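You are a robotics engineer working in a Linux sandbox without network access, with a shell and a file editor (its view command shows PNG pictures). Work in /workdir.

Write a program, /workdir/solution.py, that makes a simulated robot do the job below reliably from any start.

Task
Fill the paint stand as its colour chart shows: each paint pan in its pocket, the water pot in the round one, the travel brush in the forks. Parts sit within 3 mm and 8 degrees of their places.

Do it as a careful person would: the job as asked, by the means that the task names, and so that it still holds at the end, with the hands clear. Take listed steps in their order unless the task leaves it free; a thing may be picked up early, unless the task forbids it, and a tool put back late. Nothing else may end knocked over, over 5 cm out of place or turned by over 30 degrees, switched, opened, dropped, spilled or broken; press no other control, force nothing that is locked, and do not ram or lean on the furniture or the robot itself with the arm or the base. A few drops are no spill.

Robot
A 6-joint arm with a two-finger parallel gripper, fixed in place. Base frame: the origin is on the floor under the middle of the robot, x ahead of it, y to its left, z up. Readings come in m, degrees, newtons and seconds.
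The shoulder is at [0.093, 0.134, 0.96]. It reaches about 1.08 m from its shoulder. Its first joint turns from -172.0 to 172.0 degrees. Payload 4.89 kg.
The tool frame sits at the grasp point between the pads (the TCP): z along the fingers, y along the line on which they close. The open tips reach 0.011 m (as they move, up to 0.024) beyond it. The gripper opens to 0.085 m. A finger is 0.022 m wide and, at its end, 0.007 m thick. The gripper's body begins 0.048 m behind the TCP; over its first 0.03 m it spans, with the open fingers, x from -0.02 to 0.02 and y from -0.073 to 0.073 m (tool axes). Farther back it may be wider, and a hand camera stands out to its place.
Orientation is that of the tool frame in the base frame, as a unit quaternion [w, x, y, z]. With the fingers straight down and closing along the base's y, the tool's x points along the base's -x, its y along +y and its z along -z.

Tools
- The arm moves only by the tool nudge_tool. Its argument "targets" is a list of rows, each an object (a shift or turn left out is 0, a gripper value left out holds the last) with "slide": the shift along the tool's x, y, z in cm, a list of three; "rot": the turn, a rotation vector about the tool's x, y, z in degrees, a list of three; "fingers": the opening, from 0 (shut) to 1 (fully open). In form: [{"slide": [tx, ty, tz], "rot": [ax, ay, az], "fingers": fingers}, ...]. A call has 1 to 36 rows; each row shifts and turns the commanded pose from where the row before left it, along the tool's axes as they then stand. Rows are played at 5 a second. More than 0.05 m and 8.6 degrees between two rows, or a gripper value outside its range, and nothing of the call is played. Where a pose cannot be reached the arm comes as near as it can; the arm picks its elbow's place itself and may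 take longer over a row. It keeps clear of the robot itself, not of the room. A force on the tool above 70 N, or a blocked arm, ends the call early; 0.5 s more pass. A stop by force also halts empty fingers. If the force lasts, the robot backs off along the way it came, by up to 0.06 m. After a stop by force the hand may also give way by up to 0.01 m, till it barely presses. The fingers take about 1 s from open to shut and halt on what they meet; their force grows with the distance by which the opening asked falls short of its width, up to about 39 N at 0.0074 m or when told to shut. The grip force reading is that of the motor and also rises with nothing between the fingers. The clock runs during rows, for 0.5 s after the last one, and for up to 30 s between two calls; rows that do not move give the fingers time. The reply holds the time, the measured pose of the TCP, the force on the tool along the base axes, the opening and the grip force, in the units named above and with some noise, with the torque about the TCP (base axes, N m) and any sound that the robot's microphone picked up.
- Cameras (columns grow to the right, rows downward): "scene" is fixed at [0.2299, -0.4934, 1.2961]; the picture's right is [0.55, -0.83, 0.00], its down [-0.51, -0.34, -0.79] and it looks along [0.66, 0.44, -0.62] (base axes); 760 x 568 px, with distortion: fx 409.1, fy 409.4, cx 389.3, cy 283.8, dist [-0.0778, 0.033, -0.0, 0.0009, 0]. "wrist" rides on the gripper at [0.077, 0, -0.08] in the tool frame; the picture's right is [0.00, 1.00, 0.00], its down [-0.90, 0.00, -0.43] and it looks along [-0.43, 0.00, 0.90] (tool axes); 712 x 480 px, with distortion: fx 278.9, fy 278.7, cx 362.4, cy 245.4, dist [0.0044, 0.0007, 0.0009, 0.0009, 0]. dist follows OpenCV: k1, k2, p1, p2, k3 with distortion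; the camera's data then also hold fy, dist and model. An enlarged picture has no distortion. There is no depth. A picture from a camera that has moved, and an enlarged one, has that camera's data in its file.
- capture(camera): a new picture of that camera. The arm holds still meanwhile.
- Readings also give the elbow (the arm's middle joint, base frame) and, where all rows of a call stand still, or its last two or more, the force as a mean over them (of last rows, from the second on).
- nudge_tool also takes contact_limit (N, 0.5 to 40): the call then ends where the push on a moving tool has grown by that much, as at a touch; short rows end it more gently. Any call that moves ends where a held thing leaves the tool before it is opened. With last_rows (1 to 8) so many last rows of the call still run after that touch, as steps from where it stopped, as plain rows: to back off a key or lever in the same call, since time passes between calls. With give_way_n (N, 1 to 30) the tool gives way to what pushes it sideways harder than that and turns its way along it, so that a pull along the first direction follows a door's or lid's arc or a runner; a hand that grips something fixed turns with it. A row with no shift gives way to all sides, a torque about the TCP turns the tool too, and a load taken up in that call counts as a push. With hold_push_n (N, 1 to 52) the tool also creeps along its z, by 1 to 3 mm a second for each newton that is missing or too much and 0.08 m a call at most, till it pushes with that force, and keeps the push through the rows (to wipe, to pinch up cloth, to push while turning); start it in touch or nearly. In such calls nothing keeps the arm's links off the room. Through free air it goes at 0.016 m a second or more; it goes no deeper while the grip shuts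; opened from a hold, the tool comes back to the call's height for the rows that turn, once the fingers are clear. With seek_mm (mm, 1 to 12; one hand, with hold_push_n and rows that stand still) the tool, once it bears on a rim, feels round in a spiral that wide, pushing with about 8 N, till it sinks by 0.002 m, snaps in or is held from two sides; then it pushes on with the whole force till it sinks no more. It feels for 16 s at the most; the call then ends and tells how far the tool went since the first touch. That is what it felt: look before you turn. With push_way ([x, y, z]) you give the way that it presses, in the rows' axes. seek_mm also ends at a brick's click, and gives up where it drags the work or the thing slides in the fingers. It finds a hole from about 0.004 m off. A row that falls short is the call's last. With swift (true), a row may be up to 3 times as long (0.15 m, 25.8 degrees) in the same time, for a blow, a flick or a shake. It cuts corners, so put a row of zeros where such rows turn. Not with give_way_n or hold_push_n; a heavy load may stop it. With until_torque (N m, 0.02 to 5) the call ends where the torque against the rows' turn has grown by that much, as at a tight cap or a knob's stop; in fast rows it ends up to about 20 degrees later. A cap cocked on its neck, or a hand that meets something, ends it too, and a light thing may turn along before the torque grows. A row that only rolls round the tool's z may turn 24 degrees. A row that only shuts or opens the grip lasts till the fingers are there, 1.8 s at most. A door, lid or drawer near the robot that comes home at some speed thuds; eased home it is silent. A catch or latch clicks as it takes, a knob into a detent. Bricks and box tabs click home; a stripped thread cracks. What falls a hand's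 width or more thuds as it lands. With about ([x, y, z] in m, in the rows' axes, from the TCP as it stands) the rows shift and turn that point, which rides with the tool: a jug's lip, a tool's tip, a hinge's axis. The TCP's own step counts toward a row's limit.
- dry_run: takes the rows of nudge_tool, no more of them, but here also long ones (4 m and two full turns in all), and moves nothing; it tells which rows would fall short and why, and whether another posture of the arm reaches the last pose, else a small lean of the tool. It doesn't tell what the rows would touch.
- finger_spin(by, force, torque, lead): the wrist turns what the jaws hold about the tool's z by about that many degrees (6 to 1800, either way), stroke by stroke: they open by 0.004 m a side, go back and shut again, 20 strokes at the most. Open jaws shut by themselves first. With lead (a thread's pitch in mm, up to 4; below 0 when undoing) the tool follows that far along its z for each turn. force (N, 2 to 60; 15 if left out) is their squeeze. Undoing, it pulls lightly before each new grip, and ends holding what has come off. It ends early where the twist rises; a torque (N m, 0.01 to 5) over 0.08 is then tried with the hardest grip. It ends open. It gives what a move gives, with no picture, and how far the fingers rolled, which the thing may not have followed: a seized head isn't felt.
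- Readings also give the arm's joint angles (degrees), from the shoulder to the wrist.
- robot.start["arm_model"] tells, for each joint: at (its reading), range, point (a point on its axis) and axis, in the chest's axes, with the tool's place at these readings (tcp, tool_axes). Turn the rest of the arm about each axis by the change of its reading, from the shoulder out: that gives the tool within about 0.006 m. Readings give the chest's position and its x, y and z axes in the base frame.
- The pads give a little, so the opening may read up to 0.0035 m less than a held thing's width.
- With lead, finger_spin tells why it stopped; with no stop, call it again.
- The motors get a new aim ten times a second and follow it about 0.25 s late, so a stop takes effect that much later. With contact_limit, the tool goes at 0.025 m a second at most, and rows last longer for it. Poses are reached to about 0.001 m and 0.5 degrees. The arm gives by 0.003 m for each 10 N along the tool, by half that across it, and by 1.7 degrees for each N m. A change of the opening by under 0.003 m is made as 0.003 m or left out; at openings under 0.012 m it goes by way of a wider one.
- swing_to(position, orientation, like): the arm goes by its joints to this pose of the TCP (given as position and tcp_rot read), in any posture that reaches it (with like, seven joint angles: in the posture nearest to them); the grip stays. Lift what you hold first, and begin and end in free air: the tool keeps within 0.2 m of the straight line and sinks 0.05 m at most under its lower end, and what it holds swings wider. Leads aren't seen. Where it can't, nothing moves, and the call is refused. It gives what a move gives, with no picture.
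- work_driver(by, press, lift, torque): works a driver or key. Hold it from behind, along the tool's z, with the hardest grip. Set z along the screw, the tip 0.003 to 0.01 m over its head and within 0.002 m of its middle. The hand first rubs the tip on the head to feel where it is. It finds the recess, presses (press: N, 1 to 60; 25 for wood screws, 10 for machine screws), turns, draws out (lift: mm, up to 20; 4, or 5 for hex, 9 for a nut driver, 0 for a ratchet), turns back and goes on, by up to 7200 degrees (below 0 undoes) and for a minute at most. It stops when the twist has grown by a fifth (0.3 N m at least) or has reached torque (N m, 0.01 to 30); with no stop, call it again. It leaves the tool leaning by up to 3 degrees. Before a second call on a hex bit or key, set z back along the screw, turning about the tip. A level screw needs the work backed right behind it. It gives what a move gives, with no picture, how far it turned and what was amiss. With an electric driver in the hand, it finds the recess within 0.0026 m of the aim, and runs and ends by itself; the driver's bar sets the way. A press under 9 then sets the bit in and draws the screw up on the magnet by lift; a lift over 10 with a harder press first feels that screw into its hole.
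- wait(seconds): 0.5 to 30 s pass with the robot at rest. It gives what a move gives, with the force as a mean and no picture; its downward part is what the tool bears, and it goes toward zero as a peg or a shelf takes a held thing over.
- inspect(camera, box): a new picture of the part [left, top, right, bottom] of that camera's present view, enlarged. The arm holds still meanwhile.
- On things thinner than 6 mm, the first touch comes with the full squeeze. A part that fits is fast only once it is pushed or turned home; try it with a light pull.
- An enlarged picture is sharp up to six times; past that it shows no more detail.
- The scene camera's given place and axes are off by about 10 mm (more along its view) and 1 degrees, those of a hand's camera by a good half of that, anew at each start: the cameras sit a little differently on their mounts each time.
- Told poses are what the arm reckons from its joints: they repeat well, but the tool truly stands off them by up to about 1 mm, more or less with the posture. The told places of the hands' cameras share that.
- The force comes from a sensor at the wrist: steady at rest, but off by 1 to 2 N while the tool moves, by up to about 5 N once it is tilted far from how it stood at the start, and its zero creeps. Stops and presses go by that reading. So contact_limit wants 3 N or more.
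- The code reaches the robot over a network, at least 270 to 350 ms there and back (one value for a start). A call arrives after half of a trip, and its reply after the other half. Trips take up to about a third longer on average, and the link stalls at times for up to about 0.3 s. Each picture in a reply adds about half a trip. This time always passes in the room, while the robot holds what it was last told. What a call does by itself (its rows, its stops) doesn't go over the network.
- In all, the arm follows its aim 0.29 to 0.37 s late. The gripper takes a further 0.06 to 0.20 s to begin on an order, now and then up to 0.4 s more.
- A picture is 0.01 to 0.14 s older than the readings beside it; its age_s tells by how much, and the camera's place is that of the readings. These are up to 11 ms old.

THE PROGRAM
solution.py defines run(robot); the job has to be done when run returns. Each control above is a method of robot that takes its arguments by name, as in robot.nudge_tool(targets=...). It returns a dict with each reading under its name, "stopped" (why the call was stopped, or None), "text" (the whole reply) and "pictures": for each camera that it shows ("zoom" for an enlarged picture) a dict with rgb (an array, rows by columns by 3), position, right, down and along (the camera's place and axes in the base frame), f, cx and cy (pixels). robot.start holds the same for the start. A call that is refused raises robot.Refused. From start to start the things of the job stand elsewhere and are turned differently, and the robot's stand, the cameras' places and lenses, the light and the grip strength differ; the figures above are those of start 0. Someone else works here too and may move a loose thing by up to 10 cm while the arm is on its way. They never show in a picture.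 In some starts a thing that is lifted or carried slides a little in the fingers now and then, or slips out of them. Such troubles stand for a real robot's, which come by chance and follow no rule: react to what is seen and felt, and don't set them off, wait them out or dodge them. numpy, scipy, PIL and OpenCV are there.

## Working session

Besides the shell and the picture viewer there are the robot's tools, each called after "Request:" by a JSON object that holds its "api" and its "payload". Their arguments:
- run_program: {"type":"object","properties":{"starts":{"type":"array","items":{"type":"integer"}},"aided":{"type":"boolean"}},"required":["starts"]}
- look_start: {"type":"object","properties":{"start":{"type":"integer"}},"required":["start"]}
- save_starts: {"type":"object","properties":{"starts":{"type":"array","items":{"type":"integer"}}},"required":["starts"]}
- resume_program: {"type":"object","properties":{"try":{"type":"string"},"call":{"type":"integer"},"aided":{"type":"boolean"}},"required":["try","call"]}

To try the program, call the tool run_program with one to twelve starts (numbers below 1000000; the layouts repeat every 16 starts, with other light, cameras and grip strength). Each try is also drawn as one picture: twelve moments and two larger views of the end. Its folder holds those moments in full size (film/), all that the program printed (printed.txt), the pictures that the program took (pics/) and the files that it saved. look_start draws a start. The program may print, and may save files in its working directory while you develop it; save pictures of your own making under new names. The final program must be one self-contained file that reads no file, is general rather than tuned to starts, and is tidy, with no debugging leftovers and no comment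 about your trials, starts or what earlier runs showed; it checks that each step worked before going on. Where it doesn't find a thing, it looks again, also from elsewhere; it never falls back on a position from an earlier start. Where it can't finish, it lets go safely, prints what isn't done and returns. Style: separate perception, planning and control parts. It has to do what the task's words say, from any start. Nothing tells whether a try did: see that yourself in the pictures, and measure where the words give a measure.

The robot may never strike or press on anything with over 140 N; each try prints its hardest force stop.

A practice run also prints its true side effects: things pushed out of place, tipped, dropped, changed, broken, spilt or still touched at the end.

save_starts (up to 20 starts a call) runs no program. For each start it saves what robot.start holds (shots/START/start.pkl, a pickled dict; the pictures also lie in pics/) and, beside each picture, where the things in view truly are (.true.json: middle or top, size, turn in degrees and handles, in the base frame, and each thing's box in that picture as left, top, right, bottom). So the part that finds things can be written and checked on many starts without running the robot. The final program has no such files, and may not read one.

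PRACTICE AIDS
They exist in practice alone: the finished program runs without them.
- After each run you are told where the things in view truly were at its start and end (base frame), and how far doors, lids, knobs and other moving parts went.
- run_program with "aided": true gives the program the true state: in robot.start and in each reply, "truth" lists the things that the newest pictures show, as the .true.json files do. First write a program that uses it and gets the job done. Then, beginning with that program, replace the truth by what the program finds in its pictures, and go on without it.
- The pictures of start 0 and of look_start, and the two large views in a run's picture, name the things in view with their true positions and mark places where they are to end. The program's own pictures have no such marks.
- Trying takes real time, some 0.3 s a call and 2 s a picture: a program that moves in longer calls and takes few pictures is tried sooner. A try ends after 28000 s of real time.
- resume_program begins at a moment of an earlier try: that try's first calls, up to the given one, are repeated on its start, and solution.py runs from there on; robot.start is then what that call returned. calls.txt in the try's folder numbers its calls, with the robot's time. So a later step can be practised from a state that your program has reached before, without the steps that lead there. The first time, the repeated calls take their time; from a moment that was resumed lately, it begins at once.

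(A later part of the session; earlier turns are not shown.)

Request:
{"api": "run_program", "payload": {"starts": [400,403,404,405,406,408,409,410,411,412,413,414]}}

```text
start 400: the program ran to its end; ended at 559 s after 216 calls; force stops 0; side effects: none; picture: runs/025_start400/film.png
truly, at the start (base frame, m): paint stand middle [0.832, -0.072, 0.813], turned 20.0 degrees; yellow paint pan middle [0.866, 0.24, 0.772], turned -84.0 degrees; orange paint pan middle [0.809, -0.353, 0.772], turned -11.0 degrees; red paint pan middle [0.81, 0.139, 0.772], turned -163.0 degrees; pink paint pan middle [0.757, -0.246, 0.772], turned -101.0 degrees; purple paint pan middle [0.817, 0.194, 0.772], turned 173.0 degrees; blue paint pan middle [0.77, 0.242, 0.772], turned -22.0 degrees; teal paint pan middle [0.817, -0.245, 0.772], turned -76.0 degrees; green paint pan middle [0.823, 0.245, 0.772], turned -4.0 degrees; brown paint pan middle [0.812, -0.301, 0.772], turned -96.0 degrees; black paint pan middle [0.771, 0.19, 0.772], turned -92.0 degrees; water pot middle [0.753, -0.342, 0.782], turned -91.0 degrees; travel brush middle [0.87, -0.301, 0.782], turned -91.0 degrees; pan board middle [0.815, 0.19, 0.758], turned -92.0 degrees
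truly, at the end (base frame, m): paint stand middle [0.832, -0.072, 0.813], turned 20.0 degrees; yellow paint pan middle [0.743, -0.084, 0.77], turned 20.0 degrees; orange paint pan middle [0.761, -0.133, 0.77], turned 20.0 degrees; red paint pan middle [0.773, -0.073, 0.77], turned -159.0 degrees; pink paint pan middle [0.79, -0.122, 0.77], turned 20.0 degrees; purple paint pan middle [0.802, -0.063, 0.77], turned -160.0 degrees; blue paint pan middle [0.819, -0.111, 0.77], turned 20.0 degrees; teal paint pan middle [0.83, -0.052, 0.77], turned 20.0 degrees; green paint pan middle [0.848, -0.1, 0.77], turned 20.0 degrees; brown paint pan middle [0.859, -0.041, 0.77], turned 20.0 degrees; black paint pan middle [0.878, -0.09, 0.77], turned 20.0 degrees; water pot middle [0.908, -0.034, 0.78], turned -69.0 degrees; travel brush middle [0.864, -0.134, 0.785], turned 20.0 degrees; brush board middle [0.812, -0.299, 0.768], turned -91.0 degrees; wood chip middle [1.028, -0.077, 0.751], turned -102.0 degrees; front bumper middle [1.043, -0.023, 0.751], turned -12.0 degrees
The stand is filled.

start 403: the program ran to its end; ended at 598 s after 229 calls; force stops 0; side effects: none; picture: runs/025_start403/film.png
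truly, at the start (base frame, m): paint stand middle [0.774, 0.007, 0.813], turned -161.0 degrees; yellow paint pan middle [0.82, 0.297, 0.772], turned -82.0 degrees; orange paint pan middle [0.744, -0.302, 0.772], turned -10.0 degrees; red paint pan middle [0.738, 0.189, 0.772], turned -76.0 degrees; pink paint pan middle [0.69, -0.196, 0.772], turned -100.0 degrees; purple paint pan middle [0.82, 0.245, 0.772], turned -105.0 degrees; blue paint pan middle [0.724, 0.295, 0.772], turned -20.0 degrees; teal paint pan middle [0.75, -0.194, 0.772], turned -75.0 degrees; green paint pan middle [0.769, 0.287, 0.772], turned -52.0 degrees; brown paint pan middle [0.737, -0.257, 0.772], turned 177.0 degrees; black paint pan middle [0.771, 0.23, 0.772], turned 110.0 degrees; water pot middle [0.688, -0.292, 0.782], turned -90.0 degrees; travel brush middle [0.804, -0.248, 0.782], turned -90.0 degrees
truly, at the end (base frame, m): paint stand middle [0.775, 0.007, 0.813], turned -161.0 degrees; yellow paint pan middle [0.864, 0.017, 0.77], turned -161.0 degrees; orange paint pan middle [0.848, 0.066, 0.77], turned 19.0 degrees; red paint pan middle [0.835, 0.007, 0.77], turned -161.0 degrees; pink paint pan middle [0.818, 0.056, 0.77], turned -161.0 degrees; purple paint pan middle [0.806, -0.003, 0.77], turned -161.0 degrees; blue paint pan middle [0.789, 0.046, 0.77], turned 19.0 degrees; teal paint pan middle [0.777, -0.013, 0.77], turned 19.0 degrees; green paint pan middle [0.76, 0.036, 0.77], turned 19.0 degrees; brown paint pan middle [0.746, -0.023, 0.77], turned -161.0 degrees; black paint pan middle [0.73, 0.026, 0.77], turned 19.0 degrees; water pot middle [0.699, -0.029, 0.78], turned -74.0 degrees; travel brush middle [0.744, 0.07, 0.785], turned -161.0 degrees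; brush board middle [0.746, -0.248, 0.768], turned -90.0 degrees; wood chip middle [0.978, -0.026, 0.751], turned -102.0 degrees; front bumper middle [0.993, 0.027, 0.751], turned -12.0 degrees
The stand is filled.

start 404: the program ran to its end; ended at 666 s after 250 calls; force stops 0; side effects: none; picture: runs/025_start404/film.png
truly, at the start (base frame, m): paint stand middle [0.92, -0.057, 0.813], turned 80.0 degrees; yellow paint pan middle [0.919, 0.231, 0.772], turned -85.0 degrees; orange paint pan middle [0.86, -0.341, 0.772], turned -97.0 degrees; red paint pan middle [0.87, 0.2, 0.772], turned -42.0 degrees; pink paint pan middle [0.808, -0.244, 0.772], turned -109.0 degrees; purple paint pan middle [0.92, 0.195, 0.772], turned -105.0 degrees; blue paint pan middle [0.856, 0.25, 0.772], turned 142.0 degrees; teal paint pan middle [0.868, -0.252, 0.772], turned -84.0 degrees; green paint pan middle [0.895, 0.138, 0.772], turned -73.0 degrees; brown paint pan middle [0.855, -0.307, 0.772], turned -104.0 degrees; black paint pan middle [0.826, 0.193, 0.772], turned -90.0 degrees; water pot middle [0.791, -0.339, 0.782], turned -99.0 degrees; travel brush middle [0.913, -0.315, 0.782], turned -99.0 degrees
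truly, at the end (base frame, m): paint stand middle [0.921, -0.062, 0.813], turned 94.0 degrees; yellow paint pan middle [0.907, -0.152, 0.77], turned 94.0 degrees; orange paint pan middle [0.959, -0.148, 0.77], turned -86.0 degrees; red paint pan middle [0.905, -0.12, 0.77], turned -86.0 degrees; pink paint pan middle [0.956, -0.116, 0.77], turned -86.0 degrees; purple paint pan middle [0.903, -0.09, 0.77], turned 94.0 degrees; blue paint pan middle [0.955, -0.086, 0.77], turned 94.0 degrees; teal paint pan middle [0.901, -0.058, 0.77], turned 94.0 degrees; green paint pan middle [0.953, -0.055, 0.77], turned -86.0 degrees; brown paint pan middle [0.899, -0.027, 0.77], turned -86.0 degrees; black paint pan middle [0.95, -0.024, 0.77], turned 94.0 degrees; water pot middle [0.905, 0.021, 0.78], turned -68.0 degrees; travel brush middle [0.989, -0.048, 0.785], turned 94.0 degrees; pan board middle [0.87, 0.195, 0.758], turned -90.0 degrees; front bumper middle [1.093, -0.023, 0.751], turned -12.0 degrees; wood chip middle [1.078, -0.076, 0.751], turned -102.0 degrees
The stand is filled.

start 405: the program ran to its end; ended at 569 s after 222 calls; force stops 0; side effects: none; picture: runs/025_start405/film.png
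truly, at the start (base frame, m): paint stand middle [0.796, 0.046, 0.815], turned 160.0 degrees; yellow paint pan middle [0.775, 0.245, 0.772], turned 9.0 degrees; orange paint pan middle [0.788, -0.25, 0.772], turned -88.0 degrees; red paint pan middle [0.722, 0.241, 0.772], turned 5.0 degrees; pink paint pan middle [0.714, -0.143, 0.772], turned -100.0 degrees; purple paint pan middle [0.82, 0.295, 0.772], turned -105.0 degrees; blue paint pan middle [0.721, 0.319, 0.772], turned -130.0 degrees; teal paint pan middle [0.774, -0.141, 0.772], turned -75.0 degrees; green paint pan middle [0.818, 0.241, 0.772], turned -65.0 degrees; brown paint pan middle [0.77, -0.197, 0.772], turned -95.0 degrees; black paint pan middle [0.775, 0.315, 0.772], turned 180.0 degrees; water pot middle [0.712, -0.239, 0.782], turned -90.0 degrees; travel brush middle [0.828, -0.196, 0.782], turned -90.0 degrees; brush board middle [0.77, -0.195, 0.768], turned -90.0 degrees
truly, at the end (base frame, m): paint stand middle [0.798, 0.045, 0.815], turned 160.0 degrees; yellow paint pan middle [0.874, -0.003, 0.771], turned -20.0 degrees; orange paint pan middle [0.891, 0.046, 0.772], turned -21.0 degrees; red paint pan middle [0.844, 0.007, 0.771], turned -20.0 degrees; pink paint pan middle [0.863, 0.056, 0.772], turned -20.0 degrees; purple paint pan middle [0.816, 0.018, 0.771], turned 160.0 degrees; blue paint pan middle [0.834, 0.067, 0.772], turned 160.0 degrees; teal paint pan middle [0.786, 0.029, 0.771], turned -20.0 degrees; green paint pan middle [0.805, 0.078, 0.772], turned -20.0 degrees; brown paint pan middle [0.758, 0.04, 0.771], turned -20.0 degrees; black paint pan middle [0.775, 0.088, 0.772], turned 159.0 degrees; water pot middle [0.716, 0.066, 0.781], turned -81.0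 degrees; travel brush middle [0.813, 0.114, 0.788], turned 160.0 degrees; pan board middle [0.77, 0.295, 0.758], turned -90.0 degrees; front bumper middle [0.951, 0.078, 0.752], turned -7.0 degrees; wood chip middle [0.978, 0.024, 0.751], turned -102.0 degrees
The stand is filled.

start 406: the program ran to its end; ended at 637 s after 239 calls; force stops 0; side effects: none; picture: runs/025_start406/film.png
truly, at the start (base frame, m): paint stand middle [0.738, 0.087, 0.813], turned 1.0 degrees; yellow paint pan middle [0.77, 0.347, 0.772], turned -82.0 degrees; orange paint pan middle [0.718, -0.249, 0.772], turned -10.0 degrees; red paint pan middle [0.672, 0.241, 0.772], turned 5.0 degrees; pink paint pan middle [0.664, -0.143, 0.772], turned -100.0 degrees; purple paint pan middle [0.77, 0.295, 0.772], turned -105.0 degrees; blue paint pan middle [0.721, 0.328, 0.772], turned -172.0 degrees; teal paint pan middle [0.724, -0.141, 0.772], turned -75.0 degrees; green paint pan middle [0.719, 0.255, 0.772], turned -25.0 degrees; brown paint pan middle [0.734, -0.19, 0.772], turned -30.0 degrees; black paint pan middle [0.676, 0.293, 0.772], turned -90.0 degrees; water pot middle [0.662, -0.239, 0.782], turned -90.0 degrees; travel brush middle [0.778, -0.196, 0.782], turned -90.0 degrees
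truly, at the end (base frame, m): paint stand middle [0.736, 0.085, 0.813], turned 1.0 degrees; yellow paint pan middle [0.648, 0.103, 0.77], turned 1.0 degrees; orange paint pan middle [0.649, 0.051, 0.77], turned 1.0 degrees; red paint pan middle [0.679, 0.103, 0.77], turned -179.0 degrees; pink paint pan middle [0.68, 0.052, 0.77], turned 1.0 degrees; purple paint pan middle [0.709, 0.104, 0.77], turned -179.0 degrees; blue paint pan middle [0.71, 0.052, 0.77], turned -179.0 degrees; teal paint pan middle [0.74, 0.104, 0.77], turned 1.0 degrees; green paint pan middle [0.742, 0.053, 0.77], turned -178.0 degrees; brown paint pan middle [0.772, 0.105, 0.77], turned 1.0 degrees; black paint pan middle [0.772, 0.054, 0.77], turned -179.0 degrees; water pot middle [0.82, 0.097, 0.78], turned -66.0 degrees; travel brush middle [0.747, 0.016, 0.785], turned 1.0 degrees; wood chip middle [0.928, 0.024, 0.751], turned -102.0 degrees; front bumper middle [0.943, 0.077, 0.751], turned -12.0 degrees; rear bumper middle [0.967, 0.11, 0.751], turned -49.0 degrees
The stand is filled.

start 408: the program ran to its end; ended at 541 s after 217 calls; force stops 0; side effects: none; picture: runs/025_start408/film.png
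truly, at the start (base frame, m): paint stand middle [0.892, 0.005, 0.813], turned -19.0 degrees; yellow paint pan middle [0.92, 0.297, 0.772], turned -82.0 degrees; orange paint pan middle [0.864, -0.297, 0.772], turned 0.0 degrees; red paint pan middle [0.879, 0.253, 0.772], turned 43.0 degrees; pink paint pan middle [0.792, -0.202, 0.772], turned -90.0 degrees; purple paint pan middle [0.876, 0.304, 0.772], turned 162.0 degrees; blue paint pan middle [0.824, 0.295, 0.772], turned -20.0 degrees; teal paint pan middle [0.851, -0.19, 0.772], turned -65.0 degrees; green paint pan middle [0.918, 0.191, 0.772], turned -65.0 degrees; brown paint pan middle [0.873, -0.241, 0.772], turned -109.0 degrees; black paint pan middle [0.859, 0.201, 0.772], turned -179.0 degrees; water pot middle [0.807, -0.297, 0.782], turned -80.0 degrees; travel brush middle [0.914, -0.234, 0.782], turned -80.0 degrees
truly, at the end (base frame, m): paint stand middle [0.891, 0.005, 0.813], turned -19.0 degrees; yellow paint pan middle [0.814, 0.052, 0.77], turned -19.0 degrees; orange paint pan middle [0.798, 0.003, 0.77], turned -19.0 degrees; red paint pan middle [0.843, 0.042, 0.77], turned -19.0 degrees; pink paint pan middle [0.826, -0.007, 0.77], turned -19.0 degrees; purple paint pan middle [0.873, 0.032, 0.77], turned 161.0 degrees; blue paint pan middle [0.856, -0.017, 0.77], turned -19.0 degrees; teal paint pan middle [0.902, 0.021, 0.77], turned -19.0 degrees; green paint pan middle [0.885, -0.027, 0.77], turned -19.0 degrees; brown paint pan middle [0.932, 0.011, 0.77], turned -19.0 degrees; black paint pan middle [0.914, -0.037, 0.77], turned -19.0 degrees; water pot middle [0.974, -0.013, 0.78], turned -59.0 degrees; travel brush middle [0.877, -0.064, 0.785], turned -19.0 degrees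; pan board middle [0.87, 0.245, 0.758], turned -90.0 degrees; front bumper middle [1.093, 0.027, 0.751], turned -12.0 degrees; rear bumper middle [1.117, 0.06, 0.751], turned -49.0 degrees
The stand is filled.

start 409: the program ran to its end; ended at 580 s after 236 calls; force stops 0; side effects: none; picture: runs/025_start409/film.png
truly, at the start (base frame, m): paint stand middle [0.771, -0.055, 0.813], turned -176.0 degrees; yellow paint pan middle [0.82, 0.247, 0.772], turned -82.0 degrees; orange paint pan middle [0.758, -0.344, 0.772], turned -9.0 degrees; red paint pan middle [0.722, 0.141, 0.772], turned 5.0 degrees; pink paint pan middle [0.702, -0.24, 0.772], turned -99.0 degrees; purple paint pan middle [0.82, 0.195, 0.772], turned -105.0 degrees; blue paint pan middle [0.772, 0.196, 0.772], turned 1.0 degrees; teal paint pan middle [0.762, -0.236, 0.772], turned -74.0 degrees; green paint pan middle [0.818, 0.141, 0.772], turned -65.0 degrees; brown paint pan middle [0.759, -0.292, 0.772], turned -94.0 degrees; black paint pan middle [0.734, 0.23, 0.772], turned 153.0 degrees; water pot middle [0.702, -0.336, 0.782], turned -89.0 degrees; travel brush middle [0.818, -0.29, 0.782], turned -89.0 degrees; brush board middle [0.759, -0.29, 0.768], turned -89.0 degrees
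truly, at the end (base frame, m): paint stand middle [0.771, -0.054, 0.813], turned -176.0 degrees; yellow paint pan middle [0.86, -0.068, 0.77], turned -176.0 degrees; orange paint pan middle [0.856, -0.016, 0.77], turned 4.0 degrees; red paint pan middle [0.829, -0.07, 0.77], turned 4.0 degrees; pink paint pan middle [0.826, -0.018, 0.77], turned 4.0 degrees; purple paint pan middle [0.799, -0.072, 0.77], turned -176.0 degrees; blue paint pan middle [0.795, -0.021, 0.77], turned 4.0 degrees; teal paint pan middle [0.768, -0.074, 0.77], turned 4.0 degrees; green paint pan middle [0.764, -0.023, 0.77], turned 4.0 degrees; brown paint pan middle [0.737, -0.076, 0.77], turned 4.0 degrees; black paint pan middle [0.733, -0.025, 0.77], turned -176.0 degrees; water pot middle [0.688, -0.07, 0.78], turned -69.0 degrees; travel brush middle [0.756, 0.014, 0.785], turned -176.0 degrees; pan board middle [0.77, 0.195, 0.758], turned -90.0 degrees; front bumper middle [0.993, -0.023, 0.751], turned -12.0 degrees; wood chip middle [0.978, -0.077, 0.751], turned -102.0 degrees
Setback with pan 4 of the front row: the fingers did not close on it.
The stand is filled.

start 410: the program ran to its end; ended at 647 s after 249 calls; force stops 0; side effects: none; picture: runs/025_start410/film.png
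truly, at the start (base frame, m): paint stand middle [0.959, -0.048, 0.813], turned -178.0 degrees; yellow paint pan middle [0.927, 0.246, 0.772], turned -88.0 degrees; orange paint pan middle [0.895, -0.354, 0.772], turned -8.0 degrees; red paint pan middle [0.872, 0.141, 0.772], turned 5.0 degrees; pink paint pan middle [0.838, -0.25, 0.772], turned -98.0 degrees; purple paint pan middle [0.944, 0.2, 0.772], turned -65.0 degrees; blue paint pan middle [0.874, 0.245, 0.772], turned -20.0 degrees; teal paint pan middle [0.898, -0.246, 0.772], turned -73.0 degrees; green paint pan middle [0.968, 0.141, 0.772], turned -65.0 degrees; brown paint pan middle [0.896, -0.302, 0.772], turned -93.0 degrees; black paint pan middle [0.914, 0.163, 0.772], turned -89.0 degrees; water pot middle [0.839, -0.346, 0.782], turned -88.0 degrees; travel brush middle [0.954, -0.299, 0.782], turned -88.0 degrees
truly, at the end (base frame, m): paint stand middle [0.958, -0.047, 0.813], turned -177.0 degrees; yellow paint pan middle [1.047, -0.062, 0.77], turned -177.0 degrees; orange paint pan middle [1.044, -0.01, 0.77], turned 3.0 degrees; red paint pan middle [1.016, -0.063, 0.77], turned 3.0 degrees; pink paint pan middle [1.013, -0.011, 0.77], turned 3.0 degrees; purple paint pan middle [0.985, -0.066, 0.77], turned -177.0 degrees; blue paint pan middle [0.982, -0.013, 0.77], turned 3.0 degrees; teal paint pan middle [0.954, -0.067, 0.77], turned 3.0 degrees; green paint pan middle [0.952, -0.014, 0.77], turned 3.0 degrees; brown paint pan middle [0.923, -0.069, 0.77], turned 3.0 degrees; black paint pan middle [0.921, -0.016, 0.77], turned -177.0 degrees; water pot middle [0.874, -0.06, 0.78], turned -66.0 degrees; travel brush middle [0.946, 0.022, 0.785], turned -177.0 degrees;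 front bumper middle [1.143, -0.023, 0.751], turned -12.0 degrees; rear bumper middle [1.167, 0.01, 0.751], turned -49.0 degrees; pan board middle [0.92, 0.195, 0.758], turned -90.0 degrees
The stand is filled.

start 411: the program ran to its end; ended at 565 s after 220 calls; force stops 0; side effects: none; picture: runs/025_start411/film.png
truly, at the start (base frame, m): paint stand middle [0.906, 0.063, 0.813], turned 11.0 degrees; yellow paint pan middle [0.92, 0.347, 0.772], turned -82.0 degrees; orange paint pan middle [0.857, -0.244, 0.772], turned -4.0 degrees; red paint pan middle [0.877, 0.3, 0.772], turned 6.0 degrees; pink paint pan middle [0.792, -0.144, 0.772], turned -94.0 degrees; purple paint pan middle [0.92, 0.295, 0.772], turned -105.0 degrees; blue paint pan middle [0.838, 0.345, 0.772], turned 56.0 degrees; teal paint pan middle [0.851, -0.136, 0.772], turned -69.0 degrees; green paint pan middle [0.894, 0.243, 0.772], turned -103.0 degrees; brown paint pan middle [0.836, -0.192, 0.772], turned 1.0 degrees; black paint pan middle [0.826, 0.293, 0.772], turned -90.0 degrees; water pot middle [0.8, -0.24, 0.782], turned -84.0 degrees; travel brush middle [0.911, -0.185, 0.782], turned -84.0 degrees
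truly, at the end (base frame, m): paint stand middle [0.903, 0.063, 0.813], turned 11.0 degrees; yellow paint pan middle [0.813, 0.067, 0.77], turned 11.0 degrees; orange paint pan middle [0.823, 0.015, 0.77], turned 11.0 degrees; red paint pan middle [0.844, 0.072, 0.77], turned -169.0 degrees; pink paint pan middle [0.854, 0.021, 0.77], turned 11.0 degrees; purple paint pan middle [0.874, 0.078, 0.77], turned 11.0 degrees; blue paint pan middle [0.884, 0.027, 0.77], turned 11.0 degrees; teal paint pan middle [0.905, 0.084, 0.77], turned 11.0 degrees; green paint pan middle [0.915, 0.033, 0.77], turned -169.0 degrees; brown paint pan middle [0.935, 0.089, 0.77], turned 11.0 degrees; black paint pan middle [0.945, 0.039, 0.77], turned -169.0 degrees; water pot middle [0.984, 0.089, 0.78], turned -69.0 degrees; travel brush middle [0.926, -0.002, 0.785], turned 11.0 degrees; wood chip middle [1.078, 0.024, 0.751], turned -102.0 degrees; brush board middle [0.854, -0.19, 0.768], turned -84.0 degrees; front bumper middle [1.093, 0.077, 0.751], turned -12.0 degrees
The stand is filled.

start 412: the program ran to its end; ended at 615 s after 236 calls; force stops 0; side effects: none; picture: runs/025_start412/film.png
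truly, at the start (base frame, m): paint stand middle [0.907, -0.102, 0.813], turned 65.0 degrees; yellow paint pan middle [0.92, 0.197, 0.772], turned -82.0 degrees; orange paint pan middle [0.868, -0.399, 0.772], turned -10.0 degrees; red paint pan middle [0.821, 0.117, 0.772], turned 129.0 degrees; pink paint pan middle [0.814, -0.293, 0.772], turned -100.0 degrees; purple paint pan middle [0.92, 0.145, 0.772], turned -105.0 degrees; blue paint pan middle [0.824, 0.195, 0.772], turned -20.0 degrees; teal paint pan middle [0.874, -0.291, 0.772], turned -75.0 degrees; green paint pan middle [0.918, 0.091, 0.772], turned -65.0 degrees; brown paint pan middle [0.87, -0.347, 0.772], turned -95.0 degrees; black paint pan middle [0.87, 0.153, 0.772], turned 153.0 degrees; water pot middle [0.812, -0.389, 0.782], turned -90.0 degrees; travel brush middle [0.928, -0.346, 0.782], turned -90.0 degrees
truly, at the end (base frame, m): paint stand middle [0.908, -0.1, 0.813], turned 56.0 degrees; yellow paint pan middle [0.843, -0.162, 0.77], turned 56.0 degrees; orange paint pan middle [0.885, -0.191, 0.77], turned 56.0 degrees; red paint pan middle [0.86, -0.136, 0.77], turned -124.0 degrees; pink paint pan middle [0.903, -0.166, 0.77], turned 56.0 degrees; purple paint pan middle [0.878, -0.111, 0.77], turned 56.0 degrees; blue paint pan middle [0.92, -0.14, 0.77], turned 56.0 degrees; teal paint pan middle [0.895, -0.085, 0.77], turned 56.0 degrees; green paint pan middle [0.938, -0.115, 0.77], turned 56.0 degrees; brown paint pan middle [0.913, -0.059, 0.77], turned 56.0 degrees; black paint pan middle [0.955, -0.088, 0.77], turned -124.0 degrees; water pot middle [0.948, -0.025, 0.78], turned -53.0 degrees; travel brush middle [0.97, -0.132, 0.785], turned 56.0 degrees;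 wood chip middle [1.078, -0.126, 0.751], turned -102.0 degrees; front bumper middle [1.093, -0.073, 0.751], turned -12.0 degrees; rear bumper middle [1.117, -0.04, 0.751], turned -49.0 degrees
The stand is filled.

start 413: the program ran to its end; ended at 565 s after 226 calls; force stops 0; side effects: none; picture: runs/025_start413/film.png
truly, at the start (base frame, m): paint stand middle [0.865, -0.072, 0.813], turned -163.0 degrees; yellow paint pan middle [0.854, 0.2, 0.772], turned 172.0 degrees; orange paint pan middle [0.858, -0.402, 0.772], turned 26.0 degrees; red paint pan middle [0.772, 0.091, 0.772], turned 5.0 degrees; pink paint pan middle [0.758, -0.315, 0.772], turned -89.0 degrees; purple paint pan middle [0.87, 0.145, 0.772], turned -105.0 degrees; blue paint pan middle [0.774, 0.195, 0.772], turned -20.0 degrees; teal paint pan middle [0.817, -0.301, 0.772], turned -64.0 degrees; green paint pan middle [0.868, 0.091, 0.772], turned -65.0 degrees; brown paint pan middle [0.823, -0.357, 0.772], turned -84.0 degrees; black paint pan middle [0.787, 0.14, 0.772], turned 44.0 degrees; water pot middle [0.774, -0.409, 0.782], turned -79.0 degrees; travel brush middle [0.88, -0.345, 0.782], turned -79.0 degrees; brush board middle [0.823, -0.355, 0.768], turned -79.0 degrees
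truly, at the end (base frame, m): paint stand middle [0.868, -0.071, 0.813], turned -163.0 degrees; yellow paint pan middle [0.958, -0.063, 0.77], turned -163.0 degrees; orange paint pan middle [0.942, -0.014, 0.77], turned 18.0 degrees; red paint pan middle [0.928, -0.073, 0.77], turned 17.0 degrees; pink paint pan middle [0.912, -0.024, 0.77], turned 17.0 degrees; purple paint pan middle [0.899, -0.082, 0.77], turned -163.0 degrees; blue paint pan middle [0.883, -0.033, 0.77], turned 17.0 degrees; teal paint pan middle [0.869, -0.091, 0.77], turned 17.0 degrees; green paint pan middle [0.854, -0.042, 0.77], turned -163.0 degrees; brown paint pan middle [0.839, -0.1, 0.77], turned 17.0 degrees; black paint pan middle [0.823, -0.051, 0.77], turned 18.0 degrees; water pot middle [0.791, -0.105, 0.78], turned -61.0 degrees; travel brush middle [0.838, -0.007, 0.785], turned -163.0 degrees; front bumper middle [1.043, -0.073, 0.751], turned -12.0 degrees; brush board middle [0.823, -0.355, 0.768], turned -79.0 degrees; rear bumper middle [1.067, -0.04, 0.751], turned -49.0 degrees
The stand is filled.

start 414: the program ran to its end; ended at 540 s after 218 calls; force stops 0; side effects: none; picture: runs/025_start414/film.png
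truly, at the start (base frame, m): paint stand middle [0.863, 0.052, 0.813], turned 168.0 degrees; yellow paint pan middle [0.87, 0.347, 0.772], turned -82.0 degrees; orange paint pan middle [0.81, -0.244, 0.772], turned 5.0 degrees; red paint pan middle [0.819, 0.251, 0.772], turned -134.0 degrees; pink paint pan middle [0.731, -0.155, 0.772], turned -85.0 degrees; purple paint pan middle [0.869, 0.248, 0.772], turned 139.0 degrees; blue paint pan middle [0.856, 0.311, 0.772], turned -99.0 degrees; teal paint pan middle [0.789, -0.138, 0.772], turned -60.0 degrees; green paint pan middle [0.77, 0.244, 0.772], turned -157.0 degrees; brown paint pan middle [0.782, -0.192, 0.772], turned 130.0 degrees; black paint pan middle [0.776, 0.293, 0.772], turned -90.0 degrees; water pot middle [0.754, -0.248, 0.782], turned -75.0 degrees; travel brush middle [0.855, -0.177, 0.782], turned -75.0 degrees; pan board middle [0.82, 0.295, 0.758], turned -90.0 degrees
truly, at the end (base frame, m): paint stand middle [0.863, 0.052, 0.813], turned 168.0 degrees; yellow paint pan middle [0.945, 0.014, 0.77], turned -14.0 degrees; orange paint pan middle [0.957, 0.065, 0.77], turned -12.0 degrees; red paint pan middle [0.915, 0.02, 0.77], turned 167.0 degrees; pink paint pan middle [0.926, 0.071, 0.77], turned -13.0 degrees; purple paint pan middle [0.885, 0.027, 0.77], turned 168.0 degrees; blue paint pan middle [0.895, 0.078, 0.77], turned 168.0 degrees; teal paint pan middle [0.854, 0.033, 0.77], turned -12.0 degrees; green paint pan middle [0.865, 0.085, 0.77], turned 168.0 degrees; brown paint pan middle [0.824, 0.041, 0.77], turned 168.0 degrees; black paint pan middle [0.835, 0.091, 0.77], turned 168.0 degrees; water pot middle [0.779, 0.061, 0.78], turned -49.0 degrees; travel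 brush middle [0.869, 0.122, 0.785], turned 168.0 degrees; pan board middle [0.82, 0.295, 0.758], turned -90.0 degrees; front bumper middle [1.043, 0.077, 0.751], turned -12.0 degrees; wood chip middle [1.028, 0.023, 0.751], turned -102.0 degrees
The stand is filled.
```

```bash
cd /workdir; ls runs/025_start400; cat > dev/chk_all.py <<'E'
"""stdin: name, stand x y yaw, then x y for yellow orange red pink purple blue teal green brown black pot brush"""
import sys,numpy as np
nom=np.array([(-88+31*i,y) for i in range(5) for y in (34,-18)]+[(84,24),(9,-55)],float)
for l in sys.stdin:
    n,*v=l.split();v=np.array(v,float)
    s,yaw,p=v[:2]*1e3,v[2],v[3:].reshape(12,2)*1e3
    best=None
    for d in np.linspace(-.5,.5,21):   # the told yaw is rounded to a degree
        a=np.radians(yaw+d);R=np.array([[np.cos(a),-np.sin(a)],[np.sin(a),np.cos(a)]])
        e=np.linalg.norm((p-s)@R+(0,14)-nom,axis=1)
        if best is None or (e[:11]**2).sum()<(best[:11]**2).sum(): best=e
    print(n,'worst pan %.1f  pot %.1f  brush %.1f mm'%(best[:10].max(),best[10],best[11]))
E
python3 dev/chk_all.py <<'E'
400 .832 -.072 20 .743 -.084 .761 -.133 .773 -.073 .79 -.122 .802 -.063 .819 -.111 .83 -.052 .848 -.1 .859 -.041 .878 -.09 .908 -.034 .864 -.134
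403 .775 .007 -161 .864 .017 .848 .066 .835 .007 .818 .056 .806 -.003 .789 .046 .777 -.013 .76 .036 .746 -.023 .73 .026 .699 -.029 .744 .07
404 .921 -.062 94 .907 -.152 .959 -.148 .905 -.12 .956 -.116 .903 -.09 .955 -.086 .901 -.058 .953 -.055 .899 -.027 .95 -.024 .905 .021 .989 -.048
405 .798 .045 160 .874 -.003 .891 .046 .844 .007 .863 .056 .816 .018 .834 .067 .786 .029 .805 .078 .758 .04 .775 .088 .716 .066 .813 .114
406 .736 .085 1 .648 .103 .649 .051 .679 .103 .68 .052 .709 .104 .71 .052 .74 .104 .742 .053 .772 .105 .772 .054 .82 .097 .747 .016
408 .891 .005 -19 .814 .052 .798 .003 .843 .042 .826 -.007 .873 .032 .856 -.017 .902 .021 .885 -.027 .932 .011 .914 -.037 .974 -.013 .877 -.064
409 .771 -.054 -176 .86 -.068 .856 -.016 .829 -.07 .826 -.018 .799 -.072 .795 -.021 .768 -.074 .764 -.023 .737 -.076 .733 -.025 .688 -.07 .756 .014
410 .958 -.047 -177 1.047 -.062 1.044 -.01 1.016 -.063 1.013 -.011 .985 -.066 .982 -.013 .954 -.067 .952 -.014 .923 -.069 .921 -.016 .874 -.06 .946 .022
411 .903 .063 11 .813 .067 .823 .015 .844 .072 .854 .021 .874 .078 .884 .027 .905 .084 .915 .033 .935 .089 .945 .039 .984 .089 .926 -.002
412 .908 -.1 56 .843 -.162 .885 -.191 .86 -.136 .903 -.166 .878 -.111 .92 -.14 .895 -.085 .938 -.115 .913 -.059 .955 -.088 .948 -.025 .97 -.132
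413 .868 -.071 -163 .958 -.063 .942 -.014 .928 -.073 .912 -.024 .899 -.082 .883 -.033 .869 -.091 .854 -.042 .839 -.1 .823 -.051 .791 -.105 .838 -.007
414 .863 .052 168 .945 .014 .957 .065 .915 .02 .926 .071 .885 .027 .895 .078 .854 .033 .865 .085 .824 .041 .835 .091 .779 .061 .869 .122
E
```

```text
calls.txt
film
film.png
pics
printed.txt
solution.py
400 worst pan 1.5  pot 1.0  brush 0.7 mm
403 worst pan 1.6  pot 0.8  brush 0.7 mm
404 worst pan 1.1  pot 0.3  brush 0.4 mm
405 worst pan 1.6  pot 1.6  brush 1.1 mm
406 worst pan 1.2  pot 0.3  brush 0.5 mm
408 worst pan 1.3  pot 0.4  brush 0.8 mm
409 worst pan 0.8  pot 0.2  brush 1.2 mm
410 worst pan 1.5  pot 1.5  brush 0.8 mm
411 worst pan 1.2  pot 0.5  brush 1.6 mm
412 worst pan 1.4  pot 1.1  brush 0.7 mm
413 worst pan 1.1  pot 0.7  brush 1.1 mm
414 worst pan 1.3  pot 0.8  brush 0.7 mm
```

View /workdir/runs/025_start409/film.png

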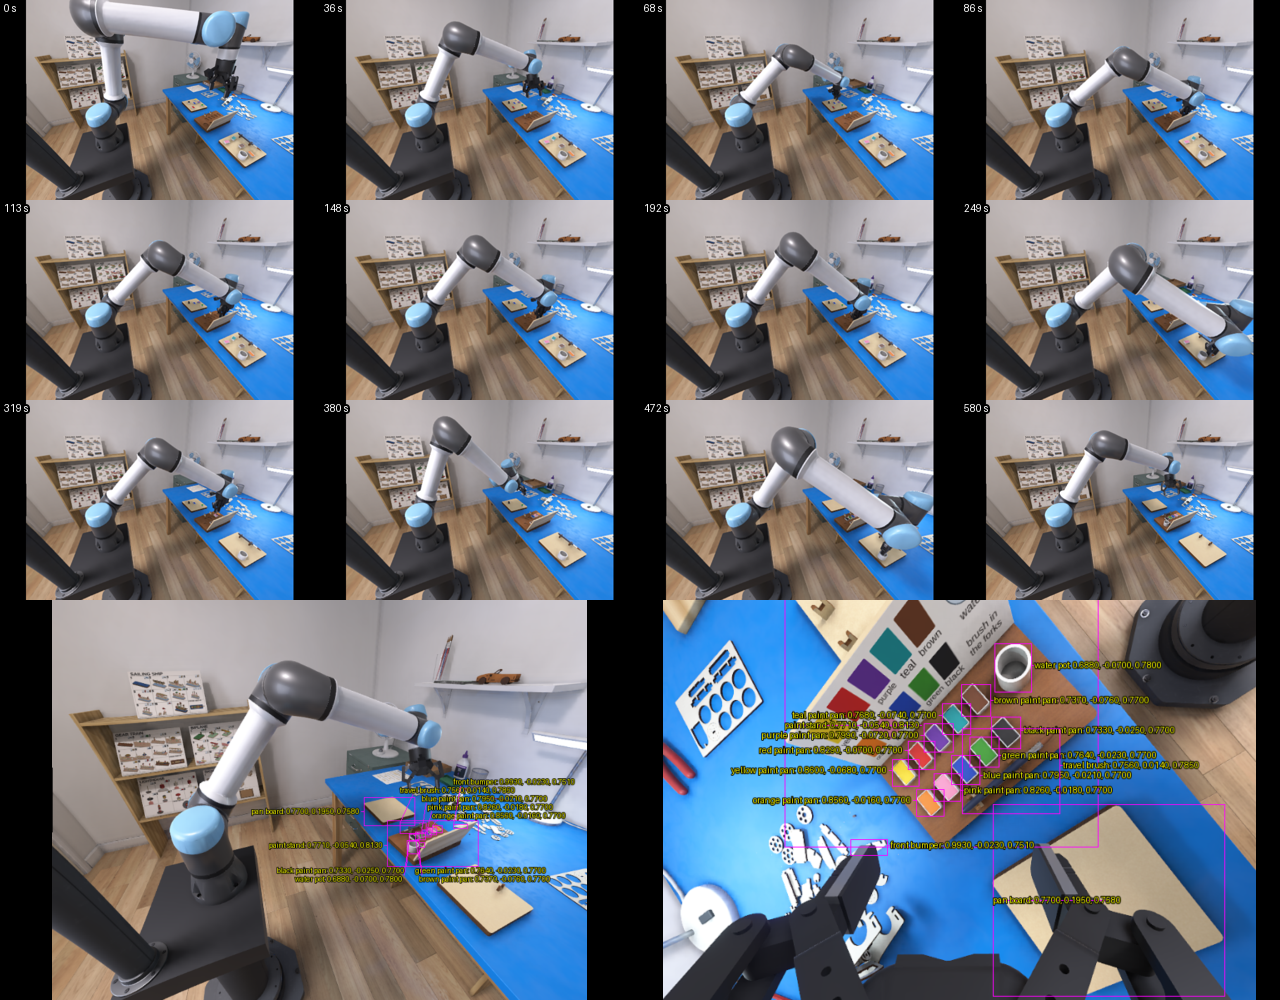

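```bash
cd /workdir; grep -n "" runs/025_start409/calls.txt | sed -n 1,6p | cut -c1-220; wc -l runs/025_start409/calls.txt; ls runs/025_start409/pics | tr '\n' ' ' | cut -c1-2500
```

```text
1:1 2.6 s nudge_tool
2:2 2.9 s inspect
3:3 12.0 s nudge_tool
4:4 12.3 s inspect
5:5 16.7 s nudge_tool
6:6 17.0 s inspect
236 runs/025_start409/calls.txt
000_scene.json 000_scene.png 000_wrist.json 000_wrist.png 002_zoom.json 002_zoom.png 005_zoom.json 005_zoom.png 007_zoom.json 007_zoom.png 010_zoom.json 010_zoom.png 013_zoom.json 013_zoom.png 015_zoom.json 015_zoom.png 018_zoom.json 018_zoom.png 021_zoom.json 021_zoom.png 024_zoom.json 024_zoom.png 028_zoom.json 028_zoom.png 035_zoom.json 035_zoom.png 038_zoom.json 038_zoom.png 039_zoom.json 039_zoom.png 045_zoom.json 045_zoom.png 049_zoom.json 049_zoom.png 056_zoom.json 056_zoom.png 059_zoom.json 059_zoom.png 060_zoom.json 060_zoom.png 066_zoom.json 066_zoom.png 070_zoom.json 070_zoom.png 076_zoom.json 076_zoom.png 079_zoom.json 079_zoom.png 080_zoom.json 080_zoom.png 086_zoom.json 086_zoom.png 090_zoom.json 090_zoom.png 096_zoom.json 096_zoom.png 098_zoom.json 098_zoom.png 099_zoom.json 099_zoom.png 105_zoom.json 105_zoom.png 109_zoom.json 109_zoom.png 115_zoom.json 115_zoom.png 117_zoom.json 117_zoom.png 118_zoom.json 118_zoom.png 124_zoom.json 124_zoom.png 127_zoom.json 127_zoom.png 133_zoom.json 133_zoom.png 136_zoom.json 136_zoom.png 137_zoom.json 137_zoom.png 142_zoom.json 142_zoom.png 146_zoom.json 146_zoom.png 152_zoom.json 152_zoom.png 154_zoom.json 154_zoom.png 155_zoom.json 155_zoom.png 160_zoom.json 160_zoom.png 164_zoom.json 164_zoom.png 169_zoom.json 169_zoom.png 172_zoom.json 172_zoom.png 173_zoom.json 173_zoom.png 178_zoom.json 178_zoom.png 181_zoom.json 181_zoom.png 189_zoom.json 189_zoom.png 192_zoom.json 192_zoom.png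 194_zoom.json 194_zoom.png 196_zoom.json 196_zoom.png 200_zoom.json 200_zoom.png 205_zoom.json 205_zoom.png 207_zoom.json 207_zoom.png 208_zoom.json 208_zoom.png 214_zoom.json 214_zoom.png 217_zoom.json 217_zoom.png 223_zoom.json 223_zoom.png 225_zoom.json 225_zoom.png 226_zoom.json 226_zoom.png 231_zoom.json 231_zoom.png 234_zoom.json 234_zoom.png 241_zoom.json 241_zoom.png 243_zoom.json 243_zoom.png 244_zoom.json 244_zoom.png 246_zoom.json 246_zoom.png 247_zoom.json 247_zoom.png 256_zoom.json 256_zoom.png 260_zoom.json 260_zoom.png 266_zoom.json 266_zoom.png 268_zoom.json 268_zoom.png 269_zoom.json 269_zoom.png 274_zoom.json 274_zoom.png 277_zoom.json 277_zoom.png 
```

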